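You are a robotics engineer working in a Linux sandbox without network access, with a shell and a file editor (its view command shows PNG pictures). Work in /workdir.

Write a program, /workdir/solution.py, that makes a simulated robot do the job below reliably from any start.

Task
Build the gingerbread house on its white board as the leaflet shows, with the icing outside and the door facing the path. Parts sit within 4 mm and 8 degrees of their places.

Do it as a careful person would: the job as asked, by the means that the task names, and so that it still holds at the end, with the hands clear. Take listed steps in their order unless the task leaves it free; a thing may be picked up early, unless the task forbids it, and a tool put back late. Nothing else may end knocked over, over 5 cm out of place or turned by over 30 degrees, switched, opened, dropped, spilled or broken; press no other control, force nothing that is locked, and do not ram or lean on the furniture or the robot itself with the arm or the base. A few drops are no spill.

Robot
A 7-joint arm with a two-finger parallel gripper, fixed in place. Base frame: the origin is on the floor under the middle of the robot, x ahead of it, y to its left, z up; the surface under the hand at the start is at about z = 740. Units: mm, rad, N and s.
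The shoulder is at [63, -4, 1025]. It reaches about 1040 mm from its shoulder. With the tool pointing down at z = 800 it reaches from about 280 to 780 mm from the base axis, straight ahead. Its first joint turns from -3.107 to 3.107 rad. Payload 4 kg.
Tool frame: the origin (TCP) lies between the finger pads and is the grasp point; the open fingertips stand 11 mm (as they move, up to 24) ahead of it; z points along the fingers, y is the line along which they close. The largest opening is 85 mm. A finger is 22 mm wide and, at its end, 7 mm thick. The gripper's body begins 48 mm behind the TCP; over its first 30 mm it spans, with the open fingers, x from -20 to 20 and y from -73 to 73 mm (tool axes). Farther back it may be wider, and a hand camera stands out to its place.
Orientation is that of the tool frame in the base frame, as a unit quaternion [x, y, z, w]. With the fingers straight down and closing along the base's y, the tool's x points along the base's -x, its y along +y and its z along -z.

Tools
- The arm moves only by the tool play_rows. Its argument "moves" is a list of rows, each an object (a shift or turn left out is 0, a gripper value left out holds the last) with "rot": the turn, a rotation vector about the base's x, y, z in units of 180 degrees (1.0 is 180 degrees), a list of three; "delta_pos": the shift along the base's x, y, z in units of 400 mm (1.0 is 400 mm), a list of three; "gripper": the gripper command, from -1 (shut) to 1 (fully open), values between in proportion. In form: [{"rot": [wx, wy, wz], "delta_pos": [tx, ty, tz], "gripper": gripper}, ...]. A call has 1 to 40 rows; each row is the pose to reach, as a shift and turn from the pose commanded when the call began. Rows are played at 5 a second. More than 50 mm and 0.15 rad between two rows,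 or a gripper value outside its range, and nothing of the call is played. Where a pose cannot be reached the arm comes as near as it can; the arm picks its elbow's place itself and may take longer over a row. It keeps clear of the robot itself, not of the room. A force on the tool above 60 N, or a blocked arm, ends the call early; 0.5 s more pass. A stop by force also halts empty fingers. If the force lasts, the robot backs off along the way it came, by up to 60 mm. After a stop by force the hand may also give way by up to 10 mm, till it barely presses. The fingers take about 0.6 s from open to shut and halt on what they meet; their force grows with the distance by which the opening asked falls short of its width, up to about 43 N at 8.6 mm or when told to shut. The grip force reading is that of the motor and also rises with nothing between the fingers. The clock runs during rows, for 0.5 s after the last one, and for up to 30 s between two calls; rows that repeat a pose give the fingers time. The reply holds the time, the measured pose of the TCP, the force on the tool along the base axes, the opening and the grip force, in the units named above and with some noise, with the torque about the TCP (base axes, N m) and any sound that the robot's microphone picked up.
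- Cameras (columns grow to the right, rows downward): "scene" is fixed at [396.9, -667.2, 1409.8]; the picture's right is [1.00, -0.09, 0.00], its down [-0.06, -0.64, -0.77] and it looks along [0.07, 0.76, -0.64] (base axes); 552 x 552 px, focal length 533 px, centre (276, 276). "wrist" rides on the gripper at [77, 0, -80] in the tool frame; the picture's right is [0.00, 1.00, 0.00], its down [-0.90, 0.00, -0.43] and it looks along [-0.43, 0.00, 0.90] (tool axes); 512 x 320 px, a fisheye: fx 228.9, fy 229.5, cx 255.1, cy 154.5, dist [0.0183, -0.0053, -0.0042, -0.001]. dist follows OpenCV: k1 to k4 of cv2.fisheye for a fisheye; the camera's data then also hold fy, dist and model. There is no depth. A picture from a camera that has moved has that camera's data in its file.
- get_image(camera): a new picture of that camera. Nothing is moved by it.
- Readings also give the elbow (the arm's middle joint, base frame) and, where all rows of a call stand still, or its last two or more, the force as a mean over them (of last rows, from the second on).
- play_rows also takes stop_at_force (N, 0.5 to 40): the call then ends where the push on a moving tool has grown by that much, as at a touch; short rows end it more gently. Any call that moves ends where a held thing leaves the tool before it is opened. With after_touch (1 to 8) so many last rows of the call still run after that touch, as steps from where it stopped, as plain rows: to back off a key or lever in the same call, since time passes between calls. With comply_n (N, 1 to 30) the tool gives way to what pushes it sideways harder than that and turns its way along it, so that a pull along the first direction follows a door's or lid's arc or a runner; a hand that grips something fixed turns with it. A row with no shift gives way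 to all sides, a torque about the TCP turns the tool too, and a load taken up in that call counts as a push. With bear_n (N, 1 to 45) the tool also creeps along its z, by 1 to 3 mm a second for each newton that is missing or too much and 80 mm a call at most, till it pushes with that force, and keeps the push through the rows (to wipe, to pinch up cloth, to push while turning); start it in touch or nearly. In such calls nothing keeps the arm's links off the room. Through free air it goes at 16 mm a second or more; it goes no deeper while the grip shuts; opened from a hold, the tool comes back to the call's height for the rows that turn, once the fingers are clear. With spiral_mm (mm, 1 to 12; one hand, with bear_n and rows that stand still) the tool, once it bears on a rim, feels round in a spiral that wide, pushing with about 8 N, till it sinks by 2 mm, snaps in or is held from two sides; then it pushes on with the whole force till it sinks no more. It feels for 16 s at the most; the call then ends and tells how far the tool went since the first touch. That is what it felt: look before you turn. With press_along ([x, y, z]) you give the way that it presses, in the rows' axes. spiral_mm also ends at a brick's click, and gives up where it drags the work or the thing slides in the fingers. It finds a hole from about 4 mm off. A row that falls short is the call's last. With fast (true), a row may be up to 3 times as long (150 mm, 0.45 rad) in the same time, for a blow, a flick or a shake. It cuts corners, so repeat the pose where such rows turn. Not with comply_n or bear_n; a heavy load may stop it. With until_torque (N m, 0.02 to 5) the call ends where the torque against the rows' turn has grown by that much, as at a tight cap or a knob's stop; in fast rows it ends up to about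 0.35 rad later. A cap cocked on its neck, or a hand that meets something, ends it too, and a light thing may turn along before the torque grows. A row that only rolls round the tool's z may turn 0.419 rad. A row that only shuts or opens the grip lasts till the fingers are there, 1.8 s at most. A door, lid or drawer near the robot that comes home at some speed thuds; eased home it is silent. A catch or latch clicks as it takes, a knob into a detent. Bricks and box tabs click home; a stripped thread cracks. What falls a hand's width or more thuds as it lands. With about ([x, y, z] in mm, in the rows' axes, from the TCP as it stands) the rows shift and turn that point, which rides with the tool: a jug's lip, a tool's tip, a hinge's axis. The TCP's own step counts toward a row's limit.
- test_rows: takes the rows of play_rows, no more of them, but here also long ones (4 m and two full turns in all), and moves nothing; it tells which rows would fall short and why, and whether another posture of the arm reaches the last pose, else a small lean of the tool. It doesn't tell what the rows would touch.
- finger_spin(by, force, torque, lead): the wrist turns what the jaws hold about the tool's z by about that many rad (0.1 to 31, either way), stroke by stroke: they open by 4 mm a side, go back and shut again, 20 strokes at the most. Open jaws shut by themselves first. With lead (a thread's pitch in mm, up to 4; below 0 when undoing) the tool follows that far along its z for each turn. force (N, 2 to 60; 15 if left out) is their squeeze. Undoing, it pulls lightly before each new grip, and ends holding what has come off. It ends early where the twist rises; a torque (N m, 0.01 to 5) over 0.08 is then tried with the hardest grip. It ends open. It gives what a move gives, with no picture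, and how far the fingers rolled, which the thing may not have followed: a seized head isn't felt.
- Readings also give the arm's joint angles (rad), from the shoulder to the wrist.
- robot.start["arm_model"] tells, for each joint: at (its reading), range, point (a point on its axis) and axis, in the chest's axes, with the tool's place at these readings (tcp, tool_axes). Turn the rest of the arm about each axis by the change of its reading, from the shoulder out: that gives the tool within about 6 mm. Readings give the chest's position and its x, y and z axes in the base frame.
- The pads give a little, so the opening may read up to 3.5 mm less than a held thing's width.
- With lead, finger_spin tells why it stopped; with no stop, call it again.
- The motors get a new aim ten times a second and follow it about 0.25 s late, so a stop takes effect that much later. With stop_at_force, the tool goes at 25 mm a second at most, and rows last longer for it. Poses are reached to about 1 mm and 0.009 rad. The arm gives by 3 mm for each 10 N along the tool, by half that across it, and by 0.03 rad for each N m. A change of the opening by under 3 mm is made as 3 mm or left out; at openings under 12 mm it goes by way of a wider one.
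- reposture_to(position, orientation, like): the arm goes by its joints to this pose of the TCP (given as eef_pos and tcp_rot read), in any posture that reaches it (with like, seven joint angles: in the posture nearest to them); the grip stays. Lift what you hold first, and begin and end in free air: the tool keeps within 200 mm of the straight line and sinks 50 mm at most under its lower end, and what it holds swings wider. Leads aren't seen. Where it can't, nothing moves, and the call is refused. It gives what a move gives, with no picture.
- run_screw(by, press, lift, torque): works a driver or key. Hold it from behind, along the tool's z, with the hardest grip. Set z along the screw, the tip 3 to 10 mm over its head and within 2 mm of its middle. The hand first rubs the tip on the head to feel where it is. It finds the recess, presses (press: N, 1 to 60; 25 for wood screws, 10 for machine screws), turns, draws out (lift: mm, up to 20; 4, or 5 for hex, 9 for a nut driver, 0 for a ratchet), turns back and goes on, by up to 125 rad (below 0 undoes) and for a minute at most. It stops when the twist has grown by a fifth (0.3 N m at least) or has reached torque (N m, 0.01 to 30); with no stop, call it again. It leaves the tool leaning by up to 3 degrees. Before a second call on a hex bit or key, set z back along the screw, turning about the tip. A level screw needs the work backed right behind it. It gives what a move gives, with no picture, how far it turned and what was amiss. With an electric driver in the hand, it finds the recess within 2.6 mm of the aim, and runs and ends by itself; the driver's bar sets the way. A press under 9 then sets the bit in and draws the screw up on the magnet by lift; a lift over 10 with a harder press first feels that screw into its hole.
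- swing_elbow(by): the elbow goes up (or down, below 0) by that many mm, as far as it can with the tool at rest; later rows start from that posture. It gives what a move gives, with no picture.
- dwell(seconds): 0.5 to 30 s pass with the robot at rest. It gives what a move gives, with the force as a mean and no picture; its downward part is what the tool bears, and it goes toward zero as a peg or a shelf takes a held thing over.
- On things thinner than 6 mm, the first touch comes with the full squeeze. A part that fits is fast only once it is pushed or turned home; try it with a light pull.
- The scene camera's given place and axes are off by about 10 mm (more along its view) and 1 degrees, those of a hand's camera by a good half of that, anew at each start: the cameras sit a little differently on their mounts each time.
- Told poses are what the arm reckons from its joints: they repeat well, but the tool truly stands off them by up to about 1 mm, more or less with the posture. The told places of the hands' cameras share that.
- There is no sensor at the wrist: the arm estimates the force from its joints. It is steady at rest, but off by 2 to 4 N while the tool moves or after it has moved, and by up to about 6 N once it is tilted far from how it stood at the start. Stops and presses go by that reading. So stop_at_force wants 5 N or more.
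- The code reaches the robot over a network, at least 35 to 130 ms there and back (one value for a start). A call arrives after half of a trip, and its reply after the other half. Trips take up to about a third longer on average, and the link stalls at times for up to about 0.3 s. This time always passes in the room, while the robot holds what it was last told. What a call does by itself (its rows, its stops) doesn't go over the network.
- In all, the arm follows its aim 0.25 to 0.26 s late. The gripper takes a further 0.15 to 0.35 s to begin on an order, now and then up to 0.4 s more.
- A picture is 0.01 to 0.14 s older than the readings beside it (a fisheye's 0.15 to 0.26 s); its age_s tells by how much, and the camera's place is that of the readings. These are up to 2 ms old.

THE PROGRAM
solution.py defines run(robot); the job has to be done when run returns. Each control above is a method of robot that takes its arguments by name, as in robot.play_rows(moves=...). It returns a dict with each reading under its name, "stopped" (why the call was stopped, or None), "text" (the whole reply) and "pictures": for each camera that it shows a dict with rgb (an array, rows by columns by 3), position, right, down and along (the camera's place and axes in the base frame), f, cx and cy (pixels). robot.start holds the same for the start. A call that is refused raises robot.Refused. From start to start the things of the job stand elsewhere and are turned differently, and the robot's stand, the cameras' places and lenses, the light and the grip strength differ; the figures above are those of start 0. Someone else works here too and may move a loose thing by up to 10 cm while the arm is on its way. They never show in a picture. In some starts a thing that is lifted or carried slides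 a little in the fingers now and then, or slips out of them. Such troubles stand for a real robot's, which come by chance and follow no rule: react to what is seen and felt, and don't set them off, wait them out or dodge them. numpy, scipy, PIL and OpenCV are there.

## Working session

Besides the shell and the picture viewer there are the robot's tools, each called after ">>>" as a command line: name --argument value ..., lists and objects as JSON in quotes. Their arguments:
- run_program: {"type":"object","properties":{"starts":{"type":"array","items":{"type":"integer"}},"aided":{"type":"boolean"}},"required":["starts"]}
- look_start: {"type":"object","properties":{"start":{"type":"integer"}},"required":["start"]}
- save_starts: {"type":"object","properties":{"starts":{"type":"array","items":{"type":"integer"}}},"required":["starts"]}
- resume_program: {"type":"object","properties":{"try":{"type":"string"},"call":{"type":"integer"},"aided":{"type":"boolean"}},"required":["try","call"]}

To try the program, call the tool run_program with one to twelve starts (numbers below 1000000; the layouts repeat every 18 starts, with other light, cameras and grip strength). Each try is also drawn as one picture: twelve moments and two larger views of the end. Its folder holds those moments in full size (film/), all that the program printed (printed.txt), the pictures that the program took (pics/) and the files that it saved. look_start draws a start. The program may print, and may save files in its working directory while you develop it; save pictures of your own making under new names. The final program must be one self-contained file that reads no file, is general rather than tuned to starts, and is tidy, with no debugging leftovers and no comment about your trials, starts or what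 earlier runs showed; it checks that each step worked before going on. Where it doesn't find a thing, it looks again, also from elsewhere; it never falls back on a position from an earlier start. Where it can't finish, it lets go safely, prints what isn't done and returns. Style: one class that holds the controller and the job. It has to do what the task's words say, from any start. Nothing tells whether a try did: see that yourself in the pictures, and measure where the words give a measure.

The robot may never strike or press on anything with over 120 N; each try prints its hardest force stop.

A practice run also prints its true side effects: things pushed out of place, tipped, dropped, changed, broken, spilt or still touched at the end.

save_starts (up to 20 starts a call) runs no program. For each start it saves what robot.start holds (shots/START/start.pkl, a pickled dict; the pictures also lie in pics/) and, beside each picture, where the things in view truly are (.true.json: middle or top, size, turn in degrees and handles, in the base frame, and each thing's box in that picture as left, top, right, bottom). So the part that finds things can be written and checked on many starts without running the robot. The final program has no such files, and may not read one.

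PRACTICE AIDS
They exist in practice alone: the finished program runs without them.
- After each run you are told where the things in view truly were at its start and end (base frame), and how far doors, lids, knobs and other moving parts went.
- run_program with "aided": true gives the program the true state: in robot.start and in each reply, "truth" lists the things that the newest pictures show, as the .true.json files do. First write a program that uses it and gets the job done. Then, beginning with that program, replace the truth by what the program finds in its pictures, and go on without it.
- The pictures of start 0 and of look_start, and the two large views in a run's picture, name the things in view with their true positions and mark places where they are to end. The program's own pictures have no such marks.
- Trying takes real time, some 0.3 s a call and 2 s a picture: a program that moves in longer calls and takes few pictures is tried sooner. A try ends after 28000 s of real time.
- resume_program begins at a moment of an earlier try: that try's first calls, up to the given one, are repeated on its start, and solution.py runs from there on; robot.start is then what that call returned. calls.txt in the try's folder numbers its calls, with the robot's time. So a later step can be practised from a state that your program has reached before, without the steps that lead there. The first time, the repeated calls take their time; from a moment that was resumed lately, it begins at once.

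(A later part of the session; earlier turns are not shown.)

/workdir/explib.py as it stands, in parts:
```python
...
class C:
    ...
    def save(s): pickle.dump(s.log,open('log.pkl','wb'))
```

```bash
cd /workdir && ls runs/039_start89/ && cat runs/039_start89/printed.txt | tail -20 && sed -n 195,235p runs/039_start89/calls.txt | cut -c1-260 && ls runs/039_start89/pics | grep png | tail -30
```

```text
calls.txt
film
film.png
pics
printed.txt
solution.py
Stopped: it found no way there; nothing moved.
Not done: tree, tree, roof, chimney, stick, stick.
195 320.5 s get_image
196 323.5 s play_rows
197 330.4 s play_rows
198 330.4 s get_image
199 332.6 s play_rows
200 332.6 s get_image
201 333.6 s play_rows
202 335.9 s play_rows
203 336.0 s get_image
204 338.2 s play_rows
205 339.9 s play_rows
206 340.0 s get_image
207 341.6 s play_rows
208 341.6 s get_image
209 341.6 s get_image
210 348.7 s play_rows
211 348.7 s get_image
212 349.1 s get_image
213 351.1 s play_rows
214 351.2 s get_image
215 353.3 s play_rows
216 356.9 s play_rows
217 356.9 s get_image
218 359.8 s play_rows
219 359.8 s get_image
220 364.2 s get_image
221 368.4 s play_rows
222 368.4 s get_image
223 377.1 s play_rows
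224 380.5 s play_rows
225 380.5 s get_image
226 380.9 s get_image
227 413.1 s play_rows
228 421.9 s play_rows
229 425.4 s play_rows
230 425.4 s get_image
231 425.5 s get_image
232 428.2 s play_rows
233 431.3 s play_rows
234 433.5 s play_rows
235 438.0 s play_rows
194_wrist.png
197_wrist.png
199_wrist.png
200_scene.png
203_wrist.png
204_scene.png
206_wrist.png
207_scene.png
210_wrist.png
211_scene.png
216_wrist.png
217_scene.png
220_wrist.png
222_wrist.png
225_wrist.png
229_wrist.png
231_wrist.png
232_scene.png
234_wrist.png
235_scene.png
237_wrist.png
240_wrist.png
242_wrist.png
243_scene.png
245_wrist.png
248_wrist.png
249_scene.png
254_wrist.png
255_scene.png
260_wrist.png
```

```bash
cd /workdir && ls runs/039_start87/pics | grep png | tail -8; ls runs/039_start94/pics | grep png | tail -8; cat runs/039_start87/printed.txt | tail; cat runs/039_start94/printed.txt | tail; wc -l solution.py; diff solution.py old/solution_039.py && echo same
```

```text
371_wrist.png
372_scene.png
376_wrist.png
377_scene.png
380_wrist.png
381_scene.png
383_wrist.png
384_scene.png
460_wrist.png
461_scene.png
465_wrist.png
466_scene.png
469_wrist.png
470_scene.png
472_wrist.png
473_scene.png
The house is built.
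The house is built.
1598 solution.py
same
```

```bash
cd /workdir && python -c "
from PIL import Image
import numpy as np
def sheet(files,out,cols,w=512):
    ims=[Image.open(f).convert('RGB') for f in files]
    ims=[im.resize((w,int(im.height*w/im.width))) for im in ims]
    rows=[ims[i:i+cols] for i in range(0,len(ims),cols)]
    H=sum(max(i.height for i in r) for r in rows)
    S=Image.new('RGB',(w*cols,H))
    y=0
    for r in rows:
        for k,i in enumerate(r): S.paste(i,(k*w,y))
        y+=max(i.height for i in r)
    S.save(out)
p='runs/039_start89/pics/'
sheet([p+n for n in ['229_wrist.png','231_wrist.png','234_wrist.png','237_wrist.png','240_wrist.png','242_wrist.png','232_scene.png','235_scene.png','243_scene.png']],'v89.png',3)
p='runs/039_start87/pics/'; q='runs/039_start94/pics/'
sheet([p+'376_wrist.png',p+'380_wrist.png',p+'383_wrist.png',q+'465_wrist.png',q+'469_wrist.png',q+'472_wrist.png'],'v8794.png',3)
"
```

```text
(no output)
```

View /workdir/v89.png

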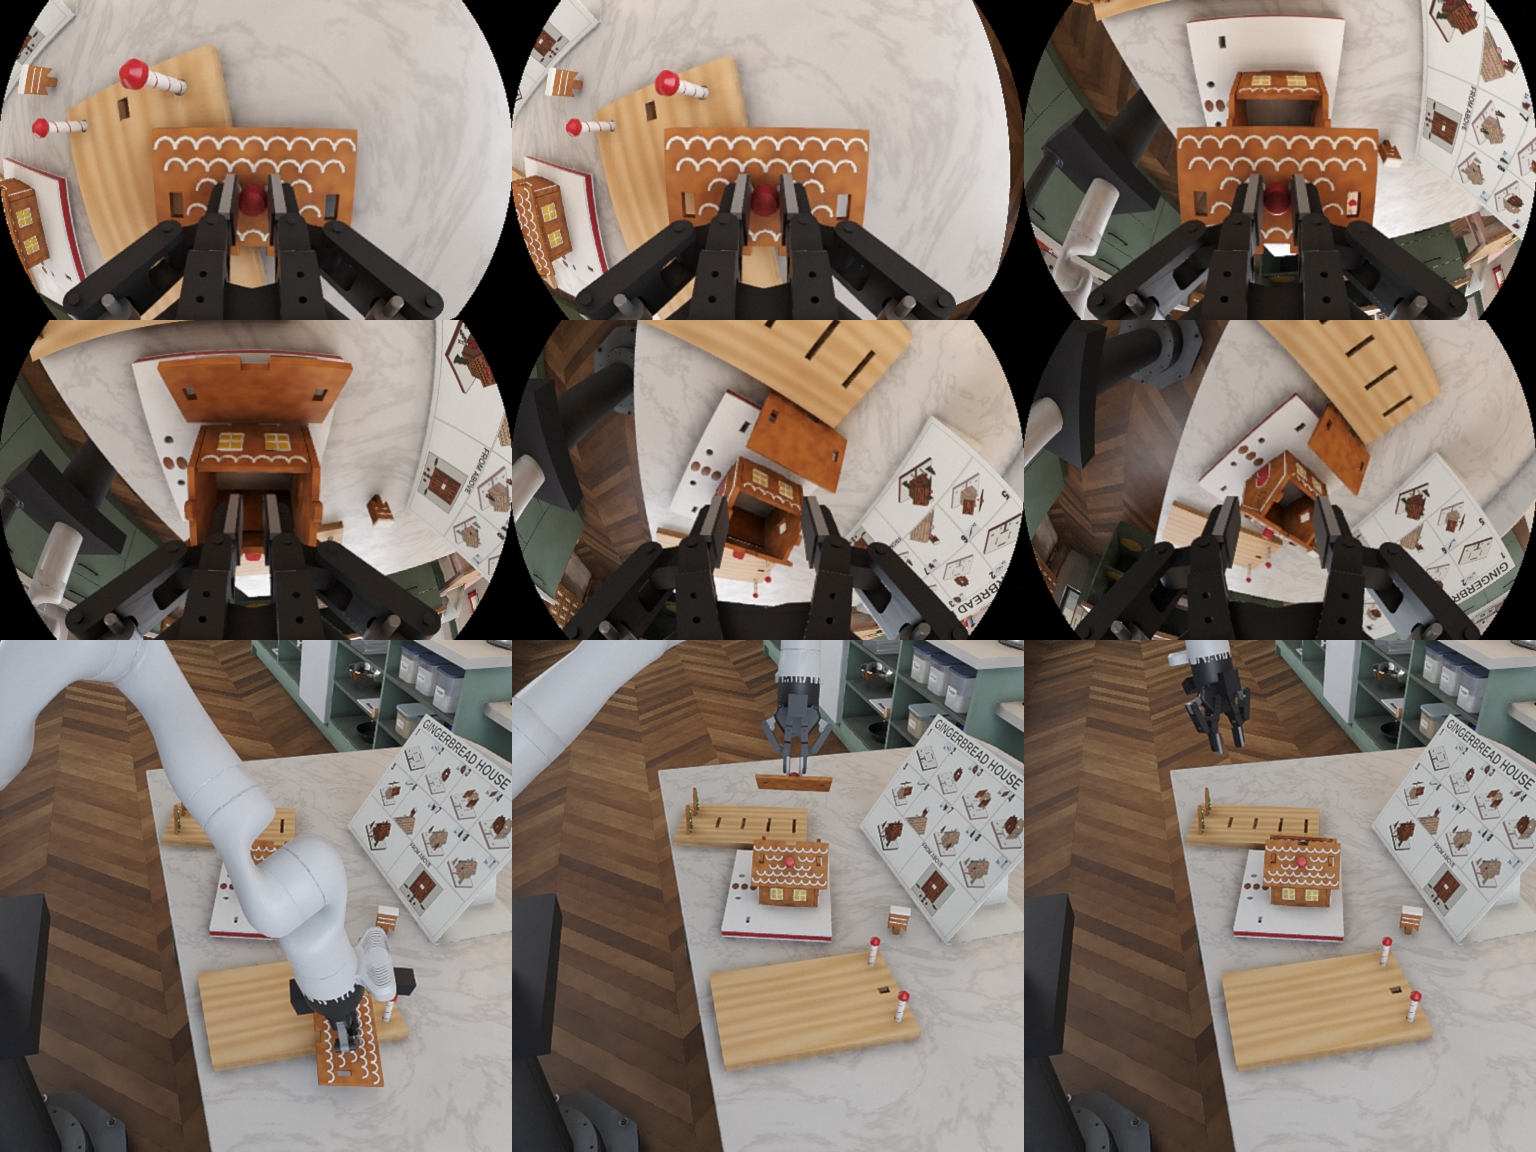

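View /workdir/v8794.png

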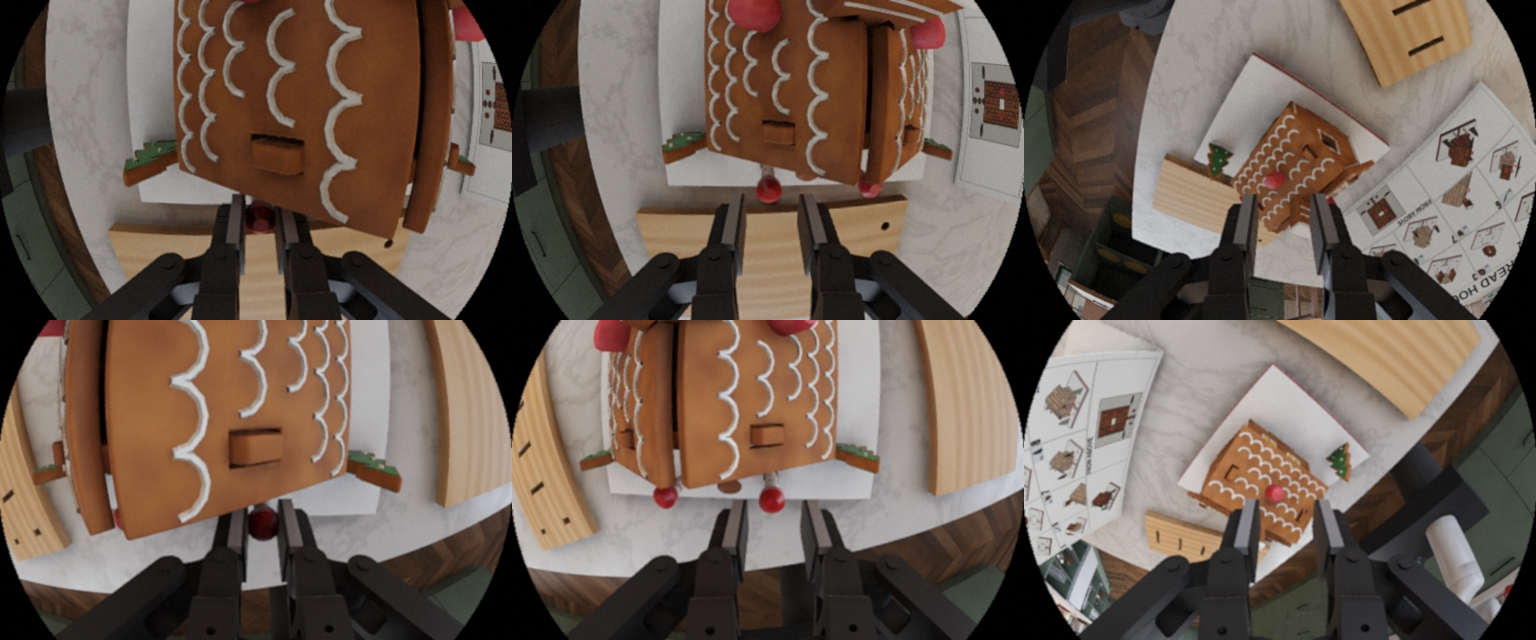

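```bash
cd /workdir && sed -n 228,300p runs/039_start89/calls.txt | cut -c1-200; ls runs/039_start89/pics | grep png | sed -n '/237_/,$p'; ls runs/039_start89/film; cat replay.py
```

```text
228 421.9 s play_rows
229 425.4 s play_rows
230 425.4 s get_image
231 425.5 s get_image
232 428.2 s play_rows
233 431.3 s play_rows
234 433.5 s play_rows
235 438.0 s play_rows
236 438.1 s get_image
237 445.5 s play_rows
238 453.3 s play_rows
239 455.6 s play_rows
240 460.0 s play_rows
237_wrist.png
240_wrist.png
242_wrist.png
243_scene.png
245_wrist.png
248_wrist.png
249_scene.png
254_wrist.png
255_scene.png
260_wrist.png
00_0s.png
01_51s.png
02_86s.png
03_125s.png
04_153s.png
05_194s.png
06_231s.png
07_269s.png
08_312s.png
09_349s.png
10_413s.png
11_460s.png
# offline replay of an unaided try from its recorded pictures: replay.py RUNDIR DROP_PICTURE_NUMBER
import sys,json,glob,pickle,time,os
from dbg import *
from PIL import Image
def pic(f):
    d=json.load(open(f.replace('.png','.json'))); d=d.get('camera',d) if isinstance(d.get('camera'),dict) else d
    d=dict(d); d['rgb']=np.array(Image.open(f).convert('RGB')); return d
class Fake:
    Refused=RuntimeError
    def __init__(s,run,drop):
        s.files=sorted(glob.glob(f'runs/{run}/pics/*.png')); s.drop=drop
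        s.start=pickle.load(open('shots/0/start.pkl','rb')); s.start['pictures']={'scene':pic(s.files[0]),'wrist':pic(s.files[1])}
        s.files=s.files[2:]; s.b=None; s.gap=85.
    def get_image(s,camera):
        f=s.files.pop(0); print('PIC',os.path.basename(f),camera,sys._getframe(2).f_code.co_name); assert camera in f
        return {'pictures':{camera:pic(f)}}
    def play_rows(s,moves,**k):
        m=moves[-1]; H=s.b.hand.local.copy(); H[:3,3]+=400*np.array(m['delta_pos']); H[:3,:3]=Rotation.from_rotvec(np.pi*np.array(m['rot'])).as_matrix()@H[:3,:3]
        gap=(m['gripper']+1)*42.5; nxt=int(os.path.basename(s.files[0])[:3]) if s.files else 9999
        if gap<7 and nxt<s.drop: gap=6.8
        j=arm_joints(H)
        return {'eef_pos':H[:3,3]-s.b.bias,'tcp_rot':Rotation.from_matrix(H[:3,:3]).as_quat(),'finger_gap':gap,'gripper_force':40*(gap<7),'stopped':None,'force':[0,0,0],'joint angles':j if j is not None else s.b.reply['joint angles']}
class P(Q):
    def say(s,*w):
        if w[0]!='guess' or w[2]+w[3]>1.2: super().say(*w)
    def install(s,*a):
        s.n=getattr(s,'n',0)+1
        pickle.dump([(getattr(t.parent,'number',None),t.local,t.seat,t.anchor,t.tumbled) for t in s.things],open(f'replay{s.n}.pkl','wb'))
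        return super().install(*a)
if __name__=='__main__':
    r=Fake(sys.argv[1],int(sys.argv[2])); r.b=P(r); r.b.build()
```

```bash
cd /workdir && grep -n "def \|^class " ginger.py
```

```text
28:def pose(x=0.0, y=0.0, z=0.0, roll=0.0, pitch=0.0, yaw=0.0):
36:def nudge(step):
43:def offset(start, end):
49:def placed(frame, points):
53:def way_up(frame):
58:def above(frame, height):
62:def rise(seat, frame):
66:def levelled(frame, height):
70:def resting(body, turn, height):
75:def unit(vectors):
79:def box(xs, ys, zs):
83:def upright(outline, ys=(-3.5, 3.5)):
87:def level(outline, zs):
91:def arc(x, y, radius, start=0, end=360, count=13, squash=1.0):
96:def turned(profile, count=17):
100:def mirrored(outline):
104:def dots_along(corners, spacing):
113:def shape(pieces, icing=(), spacing=4.0):
149:def tab(half):
153:def piped(outline):
157:def gable_shape(door):
169:def wall_shape():
175:def tree_shape():
183:def roof_shape():
193:def chimney_shape():
201:def stick_shape():
206:def board_shape():
217:def fingertip(gap):
222:def hand_shape(gap, fingers_only=False):
239:def cast(body, origin, rays):
256:def leaflet_shape():
265:def rack_shape(half_width):
269:def gap_to(body, points):
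277:def wrist_of(tool):
281:def arm_joints(tool):
296:def tool_poses(joints):
308:def strain(tool):
318:def straight(start, end, step, turn=6.3):
325:def swing(stations, fineness=1):
338:def raised(tool, height):
349:def ramp(values, low, high):
353:def likenesses(rgb):
371:def project(picture, points):
383:def sight(picture, pixels):
394:def in_view(picture, pixels, border=3):
399:def sampled(image, pixels):
404:def edge_frames(half_length, half_width):
411:def near(first, second, distance, angle):
462:class HouseBuilder:
465:    def __init__(self, robot):
491:    def add(self, name, body, colour, parent=None, seat=None, **traits):
500:    def where(self, thing, picture=None):
509:    def settle(self, part, holder, seat):
515:    def misplaced(self, part):
519:    def family(self, thing):
522:    def held(self):
525:    def hand_at(self, gap, fingers_only=False):
531:    def obstacles(self, *left_out):
536:    def clearance(self, part):
543:    def bodies(self, tool, gap, load):
546:    def underside(self, tool, gap, load):
549:    def room(self, tool, points, gap, load=None):
556:    def look(self, camera="wrist"):
559:    def develop(self, camera, data):
579:    def expect(self, picture, pixels, only=None):
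598:    def marks(self, picture, things, reach):
649:    def levers(self, marks, item):
664:    def fit(self, pictures, free, reaches=(6, 3, 2)):
697:    def probe(self, picture, thing, alone):
711:    def colour_maps(self, picture, thing):
716:    def likeness(self, picture, thing):
722:    def unexplained(self, picture, thing):
737:    def candidates(self, picture, maps, thing, rest, centre, span, count):
768:    def spread(self, thing):
775:    def support(self, pictures, part, others):
784:    def choose(self, pictures, part, others, spread, *extra):
802:    def review(self, pictures, part):
808:    def present(self, part):
822:    def track(self, picture, thing, side=()):
843:    def side_view(self):
854:    def check_hold(self, part):
870:    def check(self, loose):
885:    def search(self, picture, thing, centre, span, doubt=1):
902:    def say(self, *words):
905:    def hidden(self, part, camera):
914:    def viewpoint(self, spot, height, roll=None, subject=None):
930:    def find(self, thing, doubt=1):
937:        def views():
960:    def rummage(self, part, lost):
972:    def search_tumbled(self, pictures, side, part, spot):
979:        def weigh(frame):
1008:    def evidence(self, pictures, part, frame):
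1017:    def search_all(self, picture, things, spot, doubt):
1028:    def calibrate(self, overview):
1054:    def survey(self):
1080:    def note(self, reply):
1085:    def play(self, poses, **guard):
1108:    def move(self, goal, step=20, **guard):
1111:    def lower(self):
1116:    def set_opening(self, opening):
1121:    def route(self, goal):
1129:        def clear(poses, margin, growth):
1134:        def lifts(tool):
1155:    def unwind(self):
1165:    def travel(self, goal, halt=False):
1181:    def approach(self, loose, aim):
1193:    def grasps(self, part):
1212:    def rim_grasps(self, part, source):
1228:    def options(self, part, source, targets):
1240:    def plan(self, part, targets, source=None):
1249:    def targets(self, part, holder, seat):
1252:    def easiest(self, parts, places):
1261:    def shifts(self, holder, part, place):
1274:    def free_spots(self, part):
1276:        def free(spots, *left_out):
1286:    def stands(self, part):
1298:    def pinches(self, part, source):
1314:    def landing(self, part, pinch):
1331:    def reach(self, part, grasp):
1347:    def grip(self, part, grasp):
1370:    def take(self, part, grasp, origin):
1386:    def over(self, part, holder, seat, height, aside=0):
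1390:    def sink(self, part, holder, seat):
1392:        def short():
1408:    def put(self, part, holder, seat, aside=0):
1431:    def release(self, part, holder, seat):
1441:    def recover(self, part, seats):
1453:    def shift(self, holder, part, place):
1470:    def carry(self, part, grasp, holder, seat, aside=0):
1488:    def relay(self, part, place):
1504:    def lay_flat(self, part):
1518:    def pinch_up(self, part, pinch):
1535:    def set_down(self, part, landing):
1546:    def install(self, part, place, aside):
1555:    def straighten(self):
1570:    def carry_out(self, name, places, aside):
1582:    def inspect(self):
1598:    def undone(self):
1602:    def let_go(self):
1611:    def build(self):
1626:def run(robot):
```

```bash
cd /workdir && python -c "
from PIL import Image
def sheet(files,out,cols,w=512):
    ims=[Image.open(f).convert('RGB') for f in files]
    ims=[im.resize((w,int(im.height*w/im.width))) for im in ims]
    rows=[ims[i:i+cols] for i in range(0,len(ims),cols)]
    H=sum(max(i.height for i in r) for r in rows)
    S=Image.new('RGB',(w*cols,H))
    y=0
    for r in rows:
        for k,i in enumerate(r): S.paste(i,(k*w,y))
        y+=max(i.height for i in r)
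    S.save(out)
p='runs/039_start89/pics/'
sheet([p+n for n in ['245_wrist.png','248_wrist.png','254_wrist.png','260_wrist.png','249_scene.png','255_scene.png']]+['runs/039_start89/film/'+n for n in ['09_349s.png','10_413s.png','11_460s.png']],'v89b.png',3)
"
```

```text
(no output)
```

View /workdir/v89b.png

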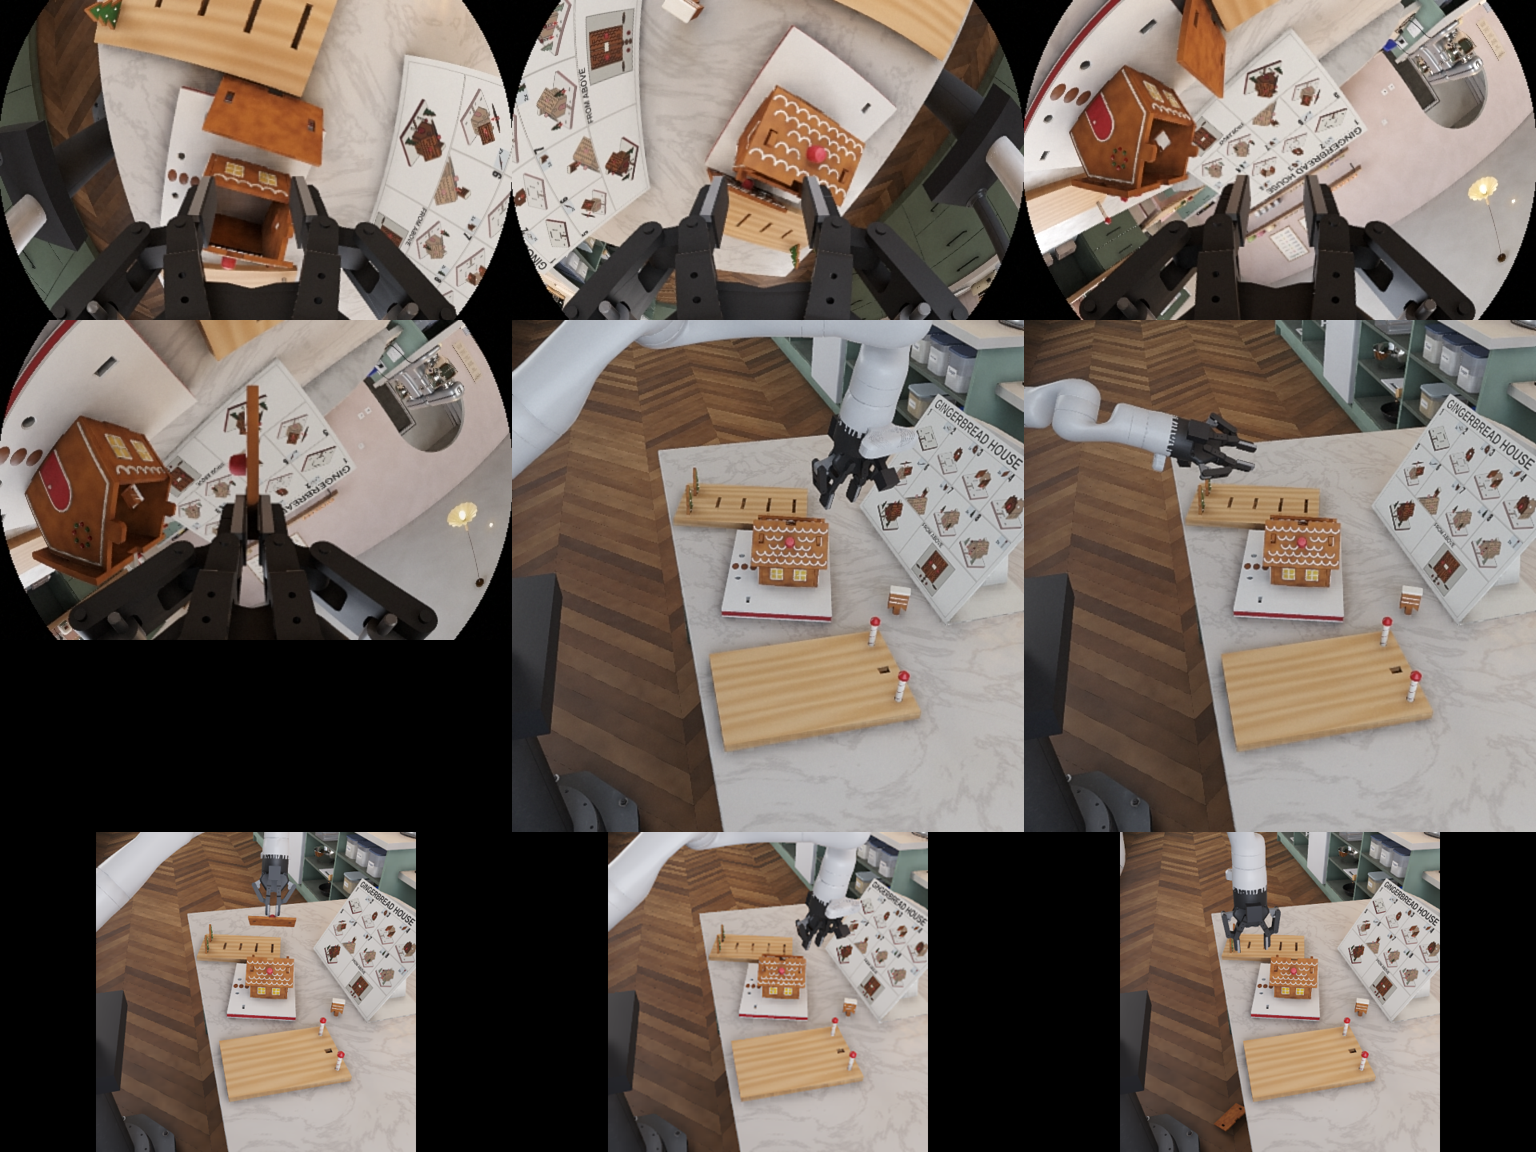

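```bash
cd /workdir && sed -n 1076,1630p ginger.py
```

```text
        self.say("survey", eye.local)

    # Moving

    def note(self, reply):
        self.reply = reply
        self.hand.local = pose(*reply["eef_pos"] + self.bias)
        self.hand.local[:3, :3] = Rotation.from_quat(reply["tcp_rot"]).as_matrix()

    def play(self, poses, **guard):
        """Takes the tool through some poses; tells whether it got to the last one without a stop.

        A guarded move that ends bearing on something takes its push off again.
        """
        arrived = True
        for first in range(0, len(poses), 40):
            here, batch = self.hand.local, poses[first:first + 40]
            rows = [{"delta_pos": ((goal[:3, 3] - here[:3, 3]) / 400).tolist(),
                     "rot": (Rotation.from_matrix(goal[:3, :3] @ here[:3, :3].T).as_rotvec() / np.pi).tolist(),
                     "gripper": 2 * self.opening / 85 - 1} for goal in batch]
            self.note(self.robot.play_rows(moves=rows, **guard))
            lag = offset(self.hand.local, batch[-1])
            if self.reply["stopped"] or not near(self.hand.local, batch[-1], 8, 3):
                self.say("short", self.reply["stopped"], self.reply["force"], lag)
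                arrived = False
            if guard and not self.reply["stopped"] and np.linalg.norm(lag[:3]) > 2:
                self.say("relax", self.reply["force"], lag)
                self.play([self.hand.local @ nudge(-lag)] * 3)
            if not arrived:
                break
        return arrived

    def move(self, goal, step=20, **guard):
        return self.play(straight(self.hand.local, goal, step) + [goal], **guard)

    def lower(self):
        """Lowers the hand till it, or what it holds, touches something."""
        height = self.underside(self.hand.local, self.reply["finger_gap"], self.held()) - TABLE
        self.move(pose(z=-height) @ self.hand.local, 4, stop_at_force=6)

    def set_opening(self, opening):
        if opening != self.opening:
            self.opening = opening
            self.play([self.hand.local] * 6)

    def route(self, goal):
        """A clear way to a tool pose, high enough for things that get moved: across, and then down."""
        start, points, gap, load = self.hand.local, self.obstacles(), self.reply["finger_gap"], self.held()
        ends = [(tool[:3, 3], self.room(tool, points, gap, load)) for tool in (start, goal)]
        floor = self.obstacles(self.leaflet)[:, 2].max(initial=TABLE) + 10
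        if np.linalg.norm((goal - start)[:2, 3]) < 60:
            floor = TABLE

        def clear(poses, margin, growth):
            return all(self.room(tool, points, gap, load)
                       > min([margin] + [room - 2 + growth * np.linalg.norm(tool[:3, 3] - end) for end, room in ends])
                       for tool in poses[::4] + poses)

        def lifts(tool):
            found = []
            for lifted in [tool] + [raised(tool, height) for height in range(30, 241, 30)]:
                if found and (arm_joints(lifted) is None or not clear(straight(found[-1], lifted, 10), 3, 0)):
                    break
                found.append(lifted)
            return [(30 * k + 4 * max(floor - self.underside(lifted, gap, load), 0), found[:k + 1])
                    for k, lifted in enumerate(found) if arm_joints(lifted) is not None]

        pairs = sorted(itertools.product(lifts(start), lifts(goal)), key=lambda pair: pair[0][0] + pair[1][0])
        for margin, drawn_in in itertools.product((22, 10), (0, 0.4, 0.8)):
            for (_, up), (_, down) in pairs:
                crossing = [arm_joints(up[-1]), arm_joints(down[-1])]
                crossing[0][6] = np.unwrap([self.reply["joint angles"][6], crossing[0][6]])[1]
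                if drawn_in:
                    crossing.insert(1, np.mean(crossing, 0) + drawn_in * np.array([0, -0.8, 0, 0.8, 0, 0, 0]))
                if crossing[1][3] < 2.4 and clear(swing(crossing, 3), margin, margin / 100):
                    return [[tool for a, b in zip(leg[:-1], leg[1:]) for tool in straight(a, b, 36)]
                            for leg in (up + up[-1:] + swing(crossing), down[::-1])]
        return None

    def unwind(self):
        """Brings the arm, well above the table, back into the posture for which the ways are planned."""
        rest = pose(480, 0, 1050, yaw=90 if self.hand.local[1, 0] < 0 else -90) @ DOWN
        self.play(sum(self.route(rest) or [], []))
        if self.hand.local[2, 3] > 980:
            self.say("unwind", self.hand.local, self.reply["joint angles"])
            self.note(self.robot.reposture_to(
                position=rest[:3, 3].tolist(), orientation=Rotation.from_matrix(rest[:3, :3]).as_quat().tolist(),
                like=arm_joints(rest).tolist()))

    def travel(self, goal, halt=False):
        """Goes to a tool pose, or with halt only as far as the last way down; tells whether it got there."""
        for attempt in range(3):
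            if attempt == 2 or (self.reply["joint angles"][5] < 0 and not near(self.hand.local, goal, 200, 30)):
                self.unwind()
            legs = self.route(goal)
            if legs is None:
                self.say("no route", self.hand.local, goal)
                return False
            way = legs[0] if halt else legs[0] + legs[1]
            if self.play(way + way[-1:] * 2):
                return True
            if self.reply["stopped"]:
                return False
        return False

    def approach(self, loose, aim):
        """Comes down to a pose beside a loose thing in stages, and follows the thing in a picture at each."""
        for stage in range(4):
            arrived = self.travel(aim(), halt=stage == 0)
            if not self.check(loose) or not arrived:
                return False
            if near(self.hand.local, aim(), 4, 4):
                return True
        return False

    # Planning

    def grasps(self, part):
        """Tool poses in the part's axes, each with its openings and a price for being awkward."""
        tilts = [(tilt, 0) for tilt in range(-60, 61, 10)]
        if part.name == "stick":
            tilts += itertools.product((-10, 0, 10), (-15, 15))
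        for (x, z, price), yaw, (tilt, lean) in itertools.product(part.pivots, part.yaws, tilts):
            extra, ahead, price = 0, 0, price + abs(tilt) * 0.5 + tilt ** 2 / 100 + 5 * abs(lean)
            if part.name == "roof":
                ahead = 0.12 * tilt - 6.6 * np.sign(tilt)
                z = 9 + 11 * abs(np.sin(np.radians(tilt))) + part.depth * np.cos(np.radians(tilt))
                price += 12 * abs(np.cos(np.radians(yaw))) + 15 * (abs(tilt) > 40)
            if part.name == "chimney" and yaw % 180:
                extra, price = 17, price + 15
            pads, attitude = pose(z=FINGERTIP - part.depth), pose(ahead, roll=lean, pitch=tilt) @ DOWN
            yield SimpleNamespace(
                tool=pose(x, 0, z, yaw=yaw) @ attitude @ np.linalg.inv(pads), pads=pads,
                price=price, gap=part.gap + extra, grip=part.grip, width=part.width, release=part.width + 11 + extra,
                hover=part.hover, spare=part.spare, slack=part.slack, rim=False)

    def rim_grasps(self, part, source):
        """Grasps for a part that lies: the fingers' lowest corners go down beside it, nearly to what it lies on."""
        tilts = [30, -30, 45, -45, 60, -60] + [0] * (part.name != "roof")
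        for (y, z, axis, width, depth), side, tilt in itertools.product(part.rims, (1, -1), tilts):
            across = source[:3, axis] * side
            if abs(across[2]) < 0.6:
                down, tool = unit(across * across[2] - VERTICAL), pose(*placed(source, np.array([0, y, z])))
                tool[:3, :3] = np.c_[np.cross(across, down), across, down]
                corner = np.array([-11 * np.sign(tilt), 0, fingertip(width)])
                held = tool @ pose(z=depth, pitch=tilt) @ pose(*-corner)
                yield SimpleNamespace(
                    tool=np.linalg.inv(source) @ held, pads=pose(*offset(held, tool)[:3]), price=70 + abs(tilt) / 4,
                    gap=min(width + 22, 85), grip=width - 4 if part.grip else 0, width=width if part.grip else 7,
                    release=min(max(width + 11, 30), 85),
                    hover=70, spare=LIFT, slack=[0.8] * 5 + [0.8 * (part.name != "stick")], rim=True)

    def options(self, part, source, targets):
        """The grasps with which the arm can both take a part and set it at one of the targets, the easiest first."""
        found = []
        for grasp in itertools.chain(self.grasps(part), self.rim_grasps(part, source) if source[2, 2] < 0.7 else ()):
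            price = grasp.price + max(strain(above(source, z) @ grasp.tool) for z in (0, grasp.hover)) / 2
            for number, target in enumerate(targets if np.isfinite(price) else []):
                total = price + max(strain(above(target, z) @ grasp.tool) for z in (0, part.foot + 25))
                if np.isfinite(total):
                    roll = arm_joints(target @ grasp.tool)[6] - arm_joints(source @ grasp.tool)[6]
                    found.append(SimpleNamespace(**dict(vars(grasp), price=total + 1.5 * abs(roll), target=number)))
        return sorted(found, key=lambda grasp: grasp.price)

    def plan(self, part, targets, source=None):
        """The easiest such grasp that also keeps the hand off everything else, or None."""
        source, points = self.where(part) if source is None else source, self.obstacles(part)
        for grasp in self.options(part, source, targets):
            if all(self.room(above(frame, z) @ grasp.tool, points, gap) > 5 for z in (6 * grasp.rim, 20, 40)
                   for frame, gap in ((targets[grasp.target], grasp.release), (source, grasp.gap))):
                return grasp
        return None

    def targets(self, part, holder, seat):
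        return [self.where(holder) @ seat @ pose(yaw=turn) for turn in part.turns]

    def easiest(self, parts, places):
        """The part and place to go on with, a fallen part first, such that its twin has an easy way too."""
        prices = [[getattr(self.plan(part, self.targets(part, self.board, place)), "price", 500) for place in places]
                  for part in parts]
        order = min(itertools.permutations(range(len(parts))),
                    key=lambda order: sum(prices[i][j] for i, j in enumerate(order)))
        first = min(range(len(parts)), key=lambda i: (not parts[i].tumbled, prices[i][order[i]]))
        return parts[first], places[order[first]]

    def shifts(self, holder, part, place):
        """Poses of a holder, a little way off and clear of the other things, that bring a part within reach."""
        before, others, found = holder.local, self.obstacles(*self.family(holder)), []
        margin = min(8, gap_to(holder.shape, placed(np.linalg.inv(before), others)) - 1)
        for heading, length, turn in itertools.product(range(90, 271, 30), (20, 40), range(-20, 21, 10)):
            holder.local = pose(*pose(yaw=heading)[:2, 0] * length) @ before @ pose(yaw=turn)
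            if all(gap_to(holder.shape, placed(np.linalg.inv(frame), others)) > margin
                   for frame in straight(before, holder.local, 15)):
                for grasp in self.options(part, self.where(part), self.targets(part, self.board, place))[:1]:
                    found.append((grasp.price + abs(turn) / 2 + length / 5, holder.local))
        holder.local = before
        return [goal for _, goal in sorted(found, key=lambda entry: entry[0])]

    def free_spots(self, part):
        """Some spots that have room for a loose part, on the table and on the holders."""
        def free(spots, *left_out):
            points = self.obstacles(part, *left_out)[:, :2]
            return [spot for spot in spots if np.linalg.norm(points - spot[:2], axis=1).min() > part.shape.radius + 8]

        table = free(np.array(box(range(440, 801, 30), range(-330, 481, 30), [TABLE])))
        table.sort(key=lambda spot: np.linalg.norm(spot - part.local[:3, 3]))
        return table[::len(table) // 8 + 1] + [
            spot for holder in (self.tray, self.rack, self.board)
            for spot in free(placed(holder.local, np.array(box([0], (-60, -20, 20, 60), [0]))), holder)]

    def stands(self, part):
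        """Seats in which a part can be gripped anew, in groups: free origins, then standing, then lying."""
        kind = [other for other in self.parts if other.name == part.name]
        origins = [self.origins[other.number] for other in kind if other.number in self.origins]
        yield [(holder, seat @ pose(yaw=yaw)) for holder, seat in origins for yaw in (0, 180)[:1 + part.tumbled]
               if not any(near(self.where(holder) @ seat, self.where(other), 20, 181) for other in kind)]
        if part.tumbled:
            spots = self.free_spots(part)
            for turns in (part.stands, part.lies):
                yield [(None, pose(*spot, yaw=yaw) @ resting(part.shape, turn, 0))
                       for spot, yaw, turn in itertools.product(spots, range(0, 360, 45), turns)]

    def pinches(self, part, source):
        """Ways to get a finger under a fallen part's edge, the easiest first: the open and the shut hand's pose."""
        others, own, found = self.obstacles(part), placed(source, part.shape.cloud), []
        for edge, angle, skew, spin in itertools.product(part.edges, range(0, 41, 10), range(-50, 51, 25), (0, 180)):
            under = edge @ pose(pitch=180 * ((source @ edge)[2, 2] > 0))
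            hand = pose(yaw=skew) @ pose(y=-12, roll=-90) @ pose(yaw=spin)
            entry = under @ pose(z=3.5, roll=angle) @ pose(z=3 - PINCH / 2) @ hand
            inward = [source @ entry @ pose(z=-back) for back in (0, 15, 30, 45)]
            upward = [pose(z=height) @ inward[0] for height in (15, 40, 65, 90)]
            price = max(map(strain, (inward[0], inward[-1], upward[-1]))) + angle + abs(skew) / 2
            if (np.isfinite(price) and self.room(inward[0], own, PINCH) > 1.5
                    and all(self.room(tool, others, PINCH) > 3 for tool in inward + upward)):
                found.append(SimpleNamespace(price=price, edge=edge, entry=entry, tool=under @ hand, width=7,
                                             pads=np.eye(4), slack=[2, 2, 0.3, 0.5, 0.5, 2]))
        return sorted(found, key=lambda pinch: pinch.price)

    def landing(self, part, pinch):
        """A tool pose at which a pinched part stands on its far edge, icing up, and the hand can draw back; or None."""
        points, found = self.obstacles(part), []
        load = SimpleNamespace(shape=part.shape, local=np.linalg.inv(pinch.tool))
        for spot, yaw, slope in itertools.product(self.free_spots(part), range(0, 360, 30), (25, 33, 45)):
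            lean = resting(part.shape, pose(roll=-slope) @ np.linalg.inv(pinch.edge), 0)
            tool = pose(*spot, yaw=yaw) @ lean @ pinch.tool
            way = [tool, tool @ pose(z=-45), pose(z=15) @ tool, pose(z=40) @ tool]
            found.append((max(map(strain, way)) + slope + np.linalg.norm(spot[:2]) / 6, way))
< truncated lines 248-279 >
...([frame @ pose(z=1.2 * k) @ grasp.tool for k in range(2, 8)])
            part.local = part.local @ pose(z=offset(frame, self.hand.local @ np.linalg.inv(grasp.tool))[2] - 2)
        self.set_opening(grasp.grip)
        if part.parent and self.misplaced(part) and rise(part.seat, part.anchor) < 3.5:
            self.move(self.where(part.parent) @ part.seat @ grasp.tool, 1.5, stop_at_force=15)
            part.local = part.seat
        pinch = grasp.tool @ grasp.pads
        error = offset(pinch, np.linalg.inv(self.where(part)) @ self.hand.local @ grasp.pads)
        self.say("gripped", part, self.reply["finger_gap"], self.reply["gripper_force"], error)
        error *= [1, 0, 1, 1, 1, 1] if grasp.rim or part.name in ("roof", "stick") else FLAT_SLIDE
        part.parent, part.grasp, part.lifted = self.hand, grasp, False
        part.local = part.anchor = grasp.pads @ np.linalg.inv(pinch @ nudge(error))
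        self.check(None)
        part.anchor, part.lifted = part.local, True
        return part.parent is self.hand

    def take(self, part, grasp, origin):
        """Lifts a part clear of its origin; one that slides too far in the fingers is set down again."""
        if not self.grip(part, grasp):
            return False
        source = self.where(origin[0]) @ origin[1]
        self.move(pose(*way_up(source) * LIFT) @ self.hand.local, 8)
        if not self.check(None):
            return False
        if part.name == "roof" or grasp.rim:
            part.anchor = part.local
        if rise(source, self.where(part)) > LIFT - grasp.spare:
            return True
        if self.sink(part, *origin) or self.put(part, *origin):
            self.release(part, *origin)
        return False

    def over(self, part, holder, seat, height, aside=0):
        """The tool pose that has the held part some height short of a seat."""
        return above(self.where(holder) @ pose(y=-aside) @ seat, height) @ np.linalg.inv(part.local)

    def sink(self, part, holder, seat):
        """Lowers a held part into a seat, and stirs it if it catches on the rim; tells whether it is home."""
        def short():
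            return rise(self.where(holder) @ seat, self.where(part))

        for radius in (1, 1.8, None):
            self.move(self.over(part, holder, seat, -1), 1.5, stop_at_force=9)
            if short() > 2.5 or part.name == "stick":
                self.check(holder)
            if part.parent is not self.hand:
                return False
            self.say("sunk", part, offset(self.where(holder) @ seat, self.where(part)), self.reply["force"])
            if short() < 2.5 or short() > part.foot + 2 or radius is None or holder is None:
                return short() < (2.5 if radius and holder else 6)
            circle = arc(0, 0, radius, 0, 720, 17, squash=0.7)
            self.play([self.over(part, holder, seat @ pose(x, y), short() - 1.5 - 0.2 * k)
                       for k, (x, y) in enumerate(circle)], stop_at_force=16)

    def put(self, part, holder, seat, aside=0):
        """Brings a held part home into a seat, aiming a little to either side if need be; tells whether it is there."""
        for seat in [seat @ pose(y=side * part.play[1]) for side in (0, 1.5, -1.5, 0)]:
            aim = functools.partial(self.over, part, holder, seat, part.foot + 25, aside)
            if not self.approach(holder, aim):
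                if part.parent is not self.hand or holder is None or not self.route(aim()):
                    return False
                self.find(holder)
                continue
            if holder is self.board and part.name in ("wall", "door gable", "roof") and any(
                    self.misplaced(other) for other in self.family(holder)[1:]):
                return False
            self.move(self.over(part, holder, seat, part.foot + 25), 1.5)
            if self.move(self.over(part, holder, seat, part.foot + 4), 4, stop_at_force=8) and self.check(holder):
                self.say("entry", part, offset(self.where(holder) @ seat, self.where(part)))
                self.move(self.over(part, holder, seat, part.foot + 3), 1.5)
                if self.sink(part, holder, seat):
                    return True
            if part.parent is not self.hand:
                return False
            self.move(self.over(part, holder, seat, part.foot + 25), 8)
        return False

    def release(self, part, holder, seat):
        """Lets go of a part in its seat, backs off and looks whether it has stayed there."""
        part.lost = placed(self.where(part), part.shape.centre)
        self.settle(part, holder, seat)
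        clear = pose(*way_up(self.where(part)) * part.grasp.hover) @ self.hand.local
        self.set_opening(part.grasp.release)
        self.move(clear, 10)
        if not (self.check(part.parent or part) and (part.parent is None or self.present(part))):
            self.recover(part, [(holder, seat)])

    def recover(self, part, seats):
        """Looks for a part that has left the fingers: in these seats, and then wherever it may have fallen."""
        self.set_opening(max(self.opening, part.gap))
        for holder, seat in sorted(seats, key=lambda s: np.linalg.norm((self.where(s[0]) @ s[1])[:3, 3] - part.lost)):
            self.settle(part, holder, seat)
            if part.parent:
                if not (self.viewpoint(self.where(part)[:2, 3], 280, subject=part) and self.check(holder)):
                    self.picture = self.find(holder)
                if self.present(part):
                    return
        self.rummage(part, part.lost)

    def shift(self, holder, part, place):
        """Slides a holder a little, by a part that stands in it, to bring a part or its place within reach."""
        handles = [other for other in self.parts
                   if holder and other.parent is holder and other.name in ("wall", "door gable", "window gable")]
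        for goal in self.shifts(holder, part, place) if handles and not holder.shifted else []:
            plans = [(self.plan(handle, [goal @ handle.seat]), handle) for handle in handles]
            plans = sorted((entry for entry in plans if entry[0]), key=lambda entry: entry[0].price)
            for grasp, handle in plans[:1]:
                self.say("shift", holder, holder.local, goal, handle, grasp.price)
                if self.grip(handle, grasp):
                    way = straight(self.hand.local, goal @ np.linalg.inv(holder.local) @ self.hand.local, 2.5, 1)
                    self.play(way + way[-1:], stop_at_force=25)
                    holder.local, holder.shifted = self.where(handle) @ np.linalg.inv(handle.seat), True
                    self.release(handle, holder, handle.seat)
                return True
        return False

    def carry(self, part, grasp, holder, seat, aside=0):
        """One try at taking a part to a seat; if that fails, the part is left where it came from."""
        self.say("carry", part, grasp.price, grasp.tool, self.where(holder) @ seat)
        origin = (part.parent, part.seat) if part.parent else (None, part.local)
        if part.name == "roof" and not part.tumbled:
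            origin = self.tray, np.linalg.inv(self.tray.local) @ part.local
        self.origins.setdefault(part.number, origin)
        seats = [origin]
        if self.take(part, grasp, origin):
            seats.insert(0, (holder, seat @ pose(yaw=part.turns[grasp.target])))
            for (holder, seat), side_step in zip(seats, (aside, 0)):
                if part.parent is self.hand and self.put(part, holder, seat, side_step):
                    self.release(part, holder, seat)
        if part.parent is self.hand:
            raise RuntimeError(f"the {part.name} goes neither into its place nor back")
        if part.local is None:
            self.recover(part, seats)

    def relay(self, part, place):
        """Moves a part to a seat from which the arm gets on better with it; tells whether there is one."""
        goals = self.targets(part, self.board, place)
        for rank, seats in enumerate(self.stands(part)):
            frames, ways = [self.where(holder) @ seat for holder, seat in seats], []
            for frame, (holder, seat) in zip(frames, seats):
                grasp = len(ways) < 12 and self.plan(part, [frame])
                onward = grasp and (self.plan(part, goals, frame) or next(iter(self.pinches(part, frame)), None))
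                if onward or (grasp and rank == 0 and part.tumbled):
                    ways.append((grasp.price + getattr(onward, "price", 500), grasp, holder, seat))
            if ways:
                self.carry(part, *min(ways, key=lambda way: way[0])[1:])
                return True
            goals += frames[:16]
        return False

    def lay_flat(self, part):
        """Pinches a fallen part by an edge and lays it down icing up; tells whether there is a way to do that."""
        for pinch in self.pinches(part, part.local)[:12] if part.parent is None else []:
            landing = self.landing(part, pinch)
            if landing is not None:
                self.say("lay_flat", part, pinch.price, part.local, part.local @ pinch.entry, landing)
                if self.pinch_up(part, pinch):
                    self.set_down(part, landing)
                else:
                    part.edges = [edge for edge in part.edges if edge is not pinch.edge]
                self.rummage(part, part.lost)
                return True
        return False

    def pinch_up(self, part, pinch):
        """Slips a finger under a part's edge, shuts and lifts it; tells whether it has come along."""
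        part.lost, before = placed(part.local, part.shape.centre), pinch.entry @ pose(z=-45)
        self.set_opening(PINCH)
        if not (self.travel(part.local @ before, halt=True) and self.check(part) and self.travel(part.local @ before)):
            return False
        if not self.move(part.local @ pinch.entry, 4, stop_at_force=8):
            self.move(self.hand.local @ pose(z=-45), 8)
            return False
        self.set_opening(0)
        self.say("pinched", self.reply["finger_gap"], self.reply["force"])
        self.move(pose(z=90) @ self.hand.local, 5)
        self.say("lifted", self.reply["finger_gap"], self.reply["force"])
        part.parent, part.grasp, part.lifted = self.hand, pinch, False
        part.local = part.anchor = np.linalg.inv(pinch.tool)
        return self.check(None)

    def set_down(self, part, landing):
        """Sets a pinched part on its far edge, and draws the lower finger out from under it."""
        self.approach(None, lambda: pose(z=40) @ landing)
        if part.parent is self.hand:
            self.lower()
            self.set_opening(46)
            part.lost = placed(self.where(part), part.shape.centre)
            self.move(self.hand.local @ pose(z=-45), 5, stop_at_force=10)

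    # The job

    def install(self, part, place, aside):
        """One try at taking a part to its place, or at bringing the two within the arm's reach."""
        grasp = self.plan(part, self.targets(part, self.board, place))
        if grasp:
            self.carry(part, grasp, self.board, place, aside)
        elif not (self.shift(part.parent, part, place) or self.lay_flat(part) or self.relay(part, place)
                  or self.shift(self.board, part, place)):
            raise RuntimeError(f"the arm can't take the {part.name} to its place")

    def straighten(self):
        """Sets right the parts on the board that lean or aren't right down."""
        for _ in range(3):
            for part in self.family(self.board)[1:]:
                grasp = self.misplaced(part) and self.plan(part, [self.board.local @ part.seat])
                if grasp:
                    self.say("straighten", part, offset(part.seat, part.anchor), grasp.price)
                    if self.grip(part, grasp):
                        if rise(self.board.local @ part.seat, self.where(part)) > 3.5:
                            self.move(self.over(part, self.board, part.seat, part.foot + 3), 1.5, stop_at_force=15)
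                            self.sink(part, self.board, part.seat)
                        self.release(part, self.board, part.seat)
                    elif part.local is None:
                        self.recover(part, [(self.board, part.seat)])

    def carry_out(self, name, places, aside):
        """Does one step of the leaflet."""
        for _ in range(7 * len(places) + 1):
            self.straighten()
            kind = [part for part in self.parts if part.name == name]
            taken = [part.seat[:3, 3] for part in kind if part.parent is self.board]
            free = [place for place in places if not any(np.allclose(place[:3, 3], spot) for spot in taken)]
            if not free:
                return
            self.install(*self.easiest([part for part in kind if part.parent is not self.board], free), aside)
        raise RuntimeError(f"the {name} doesn't get to its place")

    def inspect(self):
        """Looks the house over from above and from the side; tells whether all is as it should be."""
        if not (self.viewpoint(placed(self.board.local, np.array([0, -30, 0])), 300) and self.check(self.board)):
            self.picture = self.find(self.board)
        pictures, doubtful = [self.picture] + self.side_view(), []
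        for part in self.parts:
            self.review(pictures, part)
            share = self.support(pictures, part, [part.seat @ pose(*step) for step in 10 * np.eye(3)])
            self.say("inspect", part, share)
            if share < 0.4 and part.name in ("roof", "chimney", "tree", "stick"):
                doubtful.append(part)
        for part in doubtful:
            part.lost = placed(self.where(part), part.shape.centre)
            self.recover(part, [(self.board, part.seat)])
        return not self.undone()

    def undone(self):
        return [part.name for part in self.parts
                if part.parent is not self.board or part.lost is not None or self.misplaced(part)]

    def let_go(self):
        """Sets a held part down on whatever is under it, and takes the hand up."""
        part = self.held()
        if part:
            self.lower()
            self.set_opening(part.gap + 17)
            part.parent = part.local = None
        self.move(raised(self.hand.local, max(1000 - self.hand.local[2, 3], 30)), 15, stop_at_force=15)

    def build(self):
        try:
            if self.rack.local is None:
                self.survey()
            for _ in range(3):
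                for step in STEPS:
                    self.carry_out(*step)
                if self.inspect():
                    break
        except Exception as reason:
            print(f"Stopped: {reason}.")
            self.let_go()
        print("Not done: " + ", ".join(self.undone()) + "." if self.undone() else "The house is built.")


def run(robot):
    HouseBuilder(robot).build()
```

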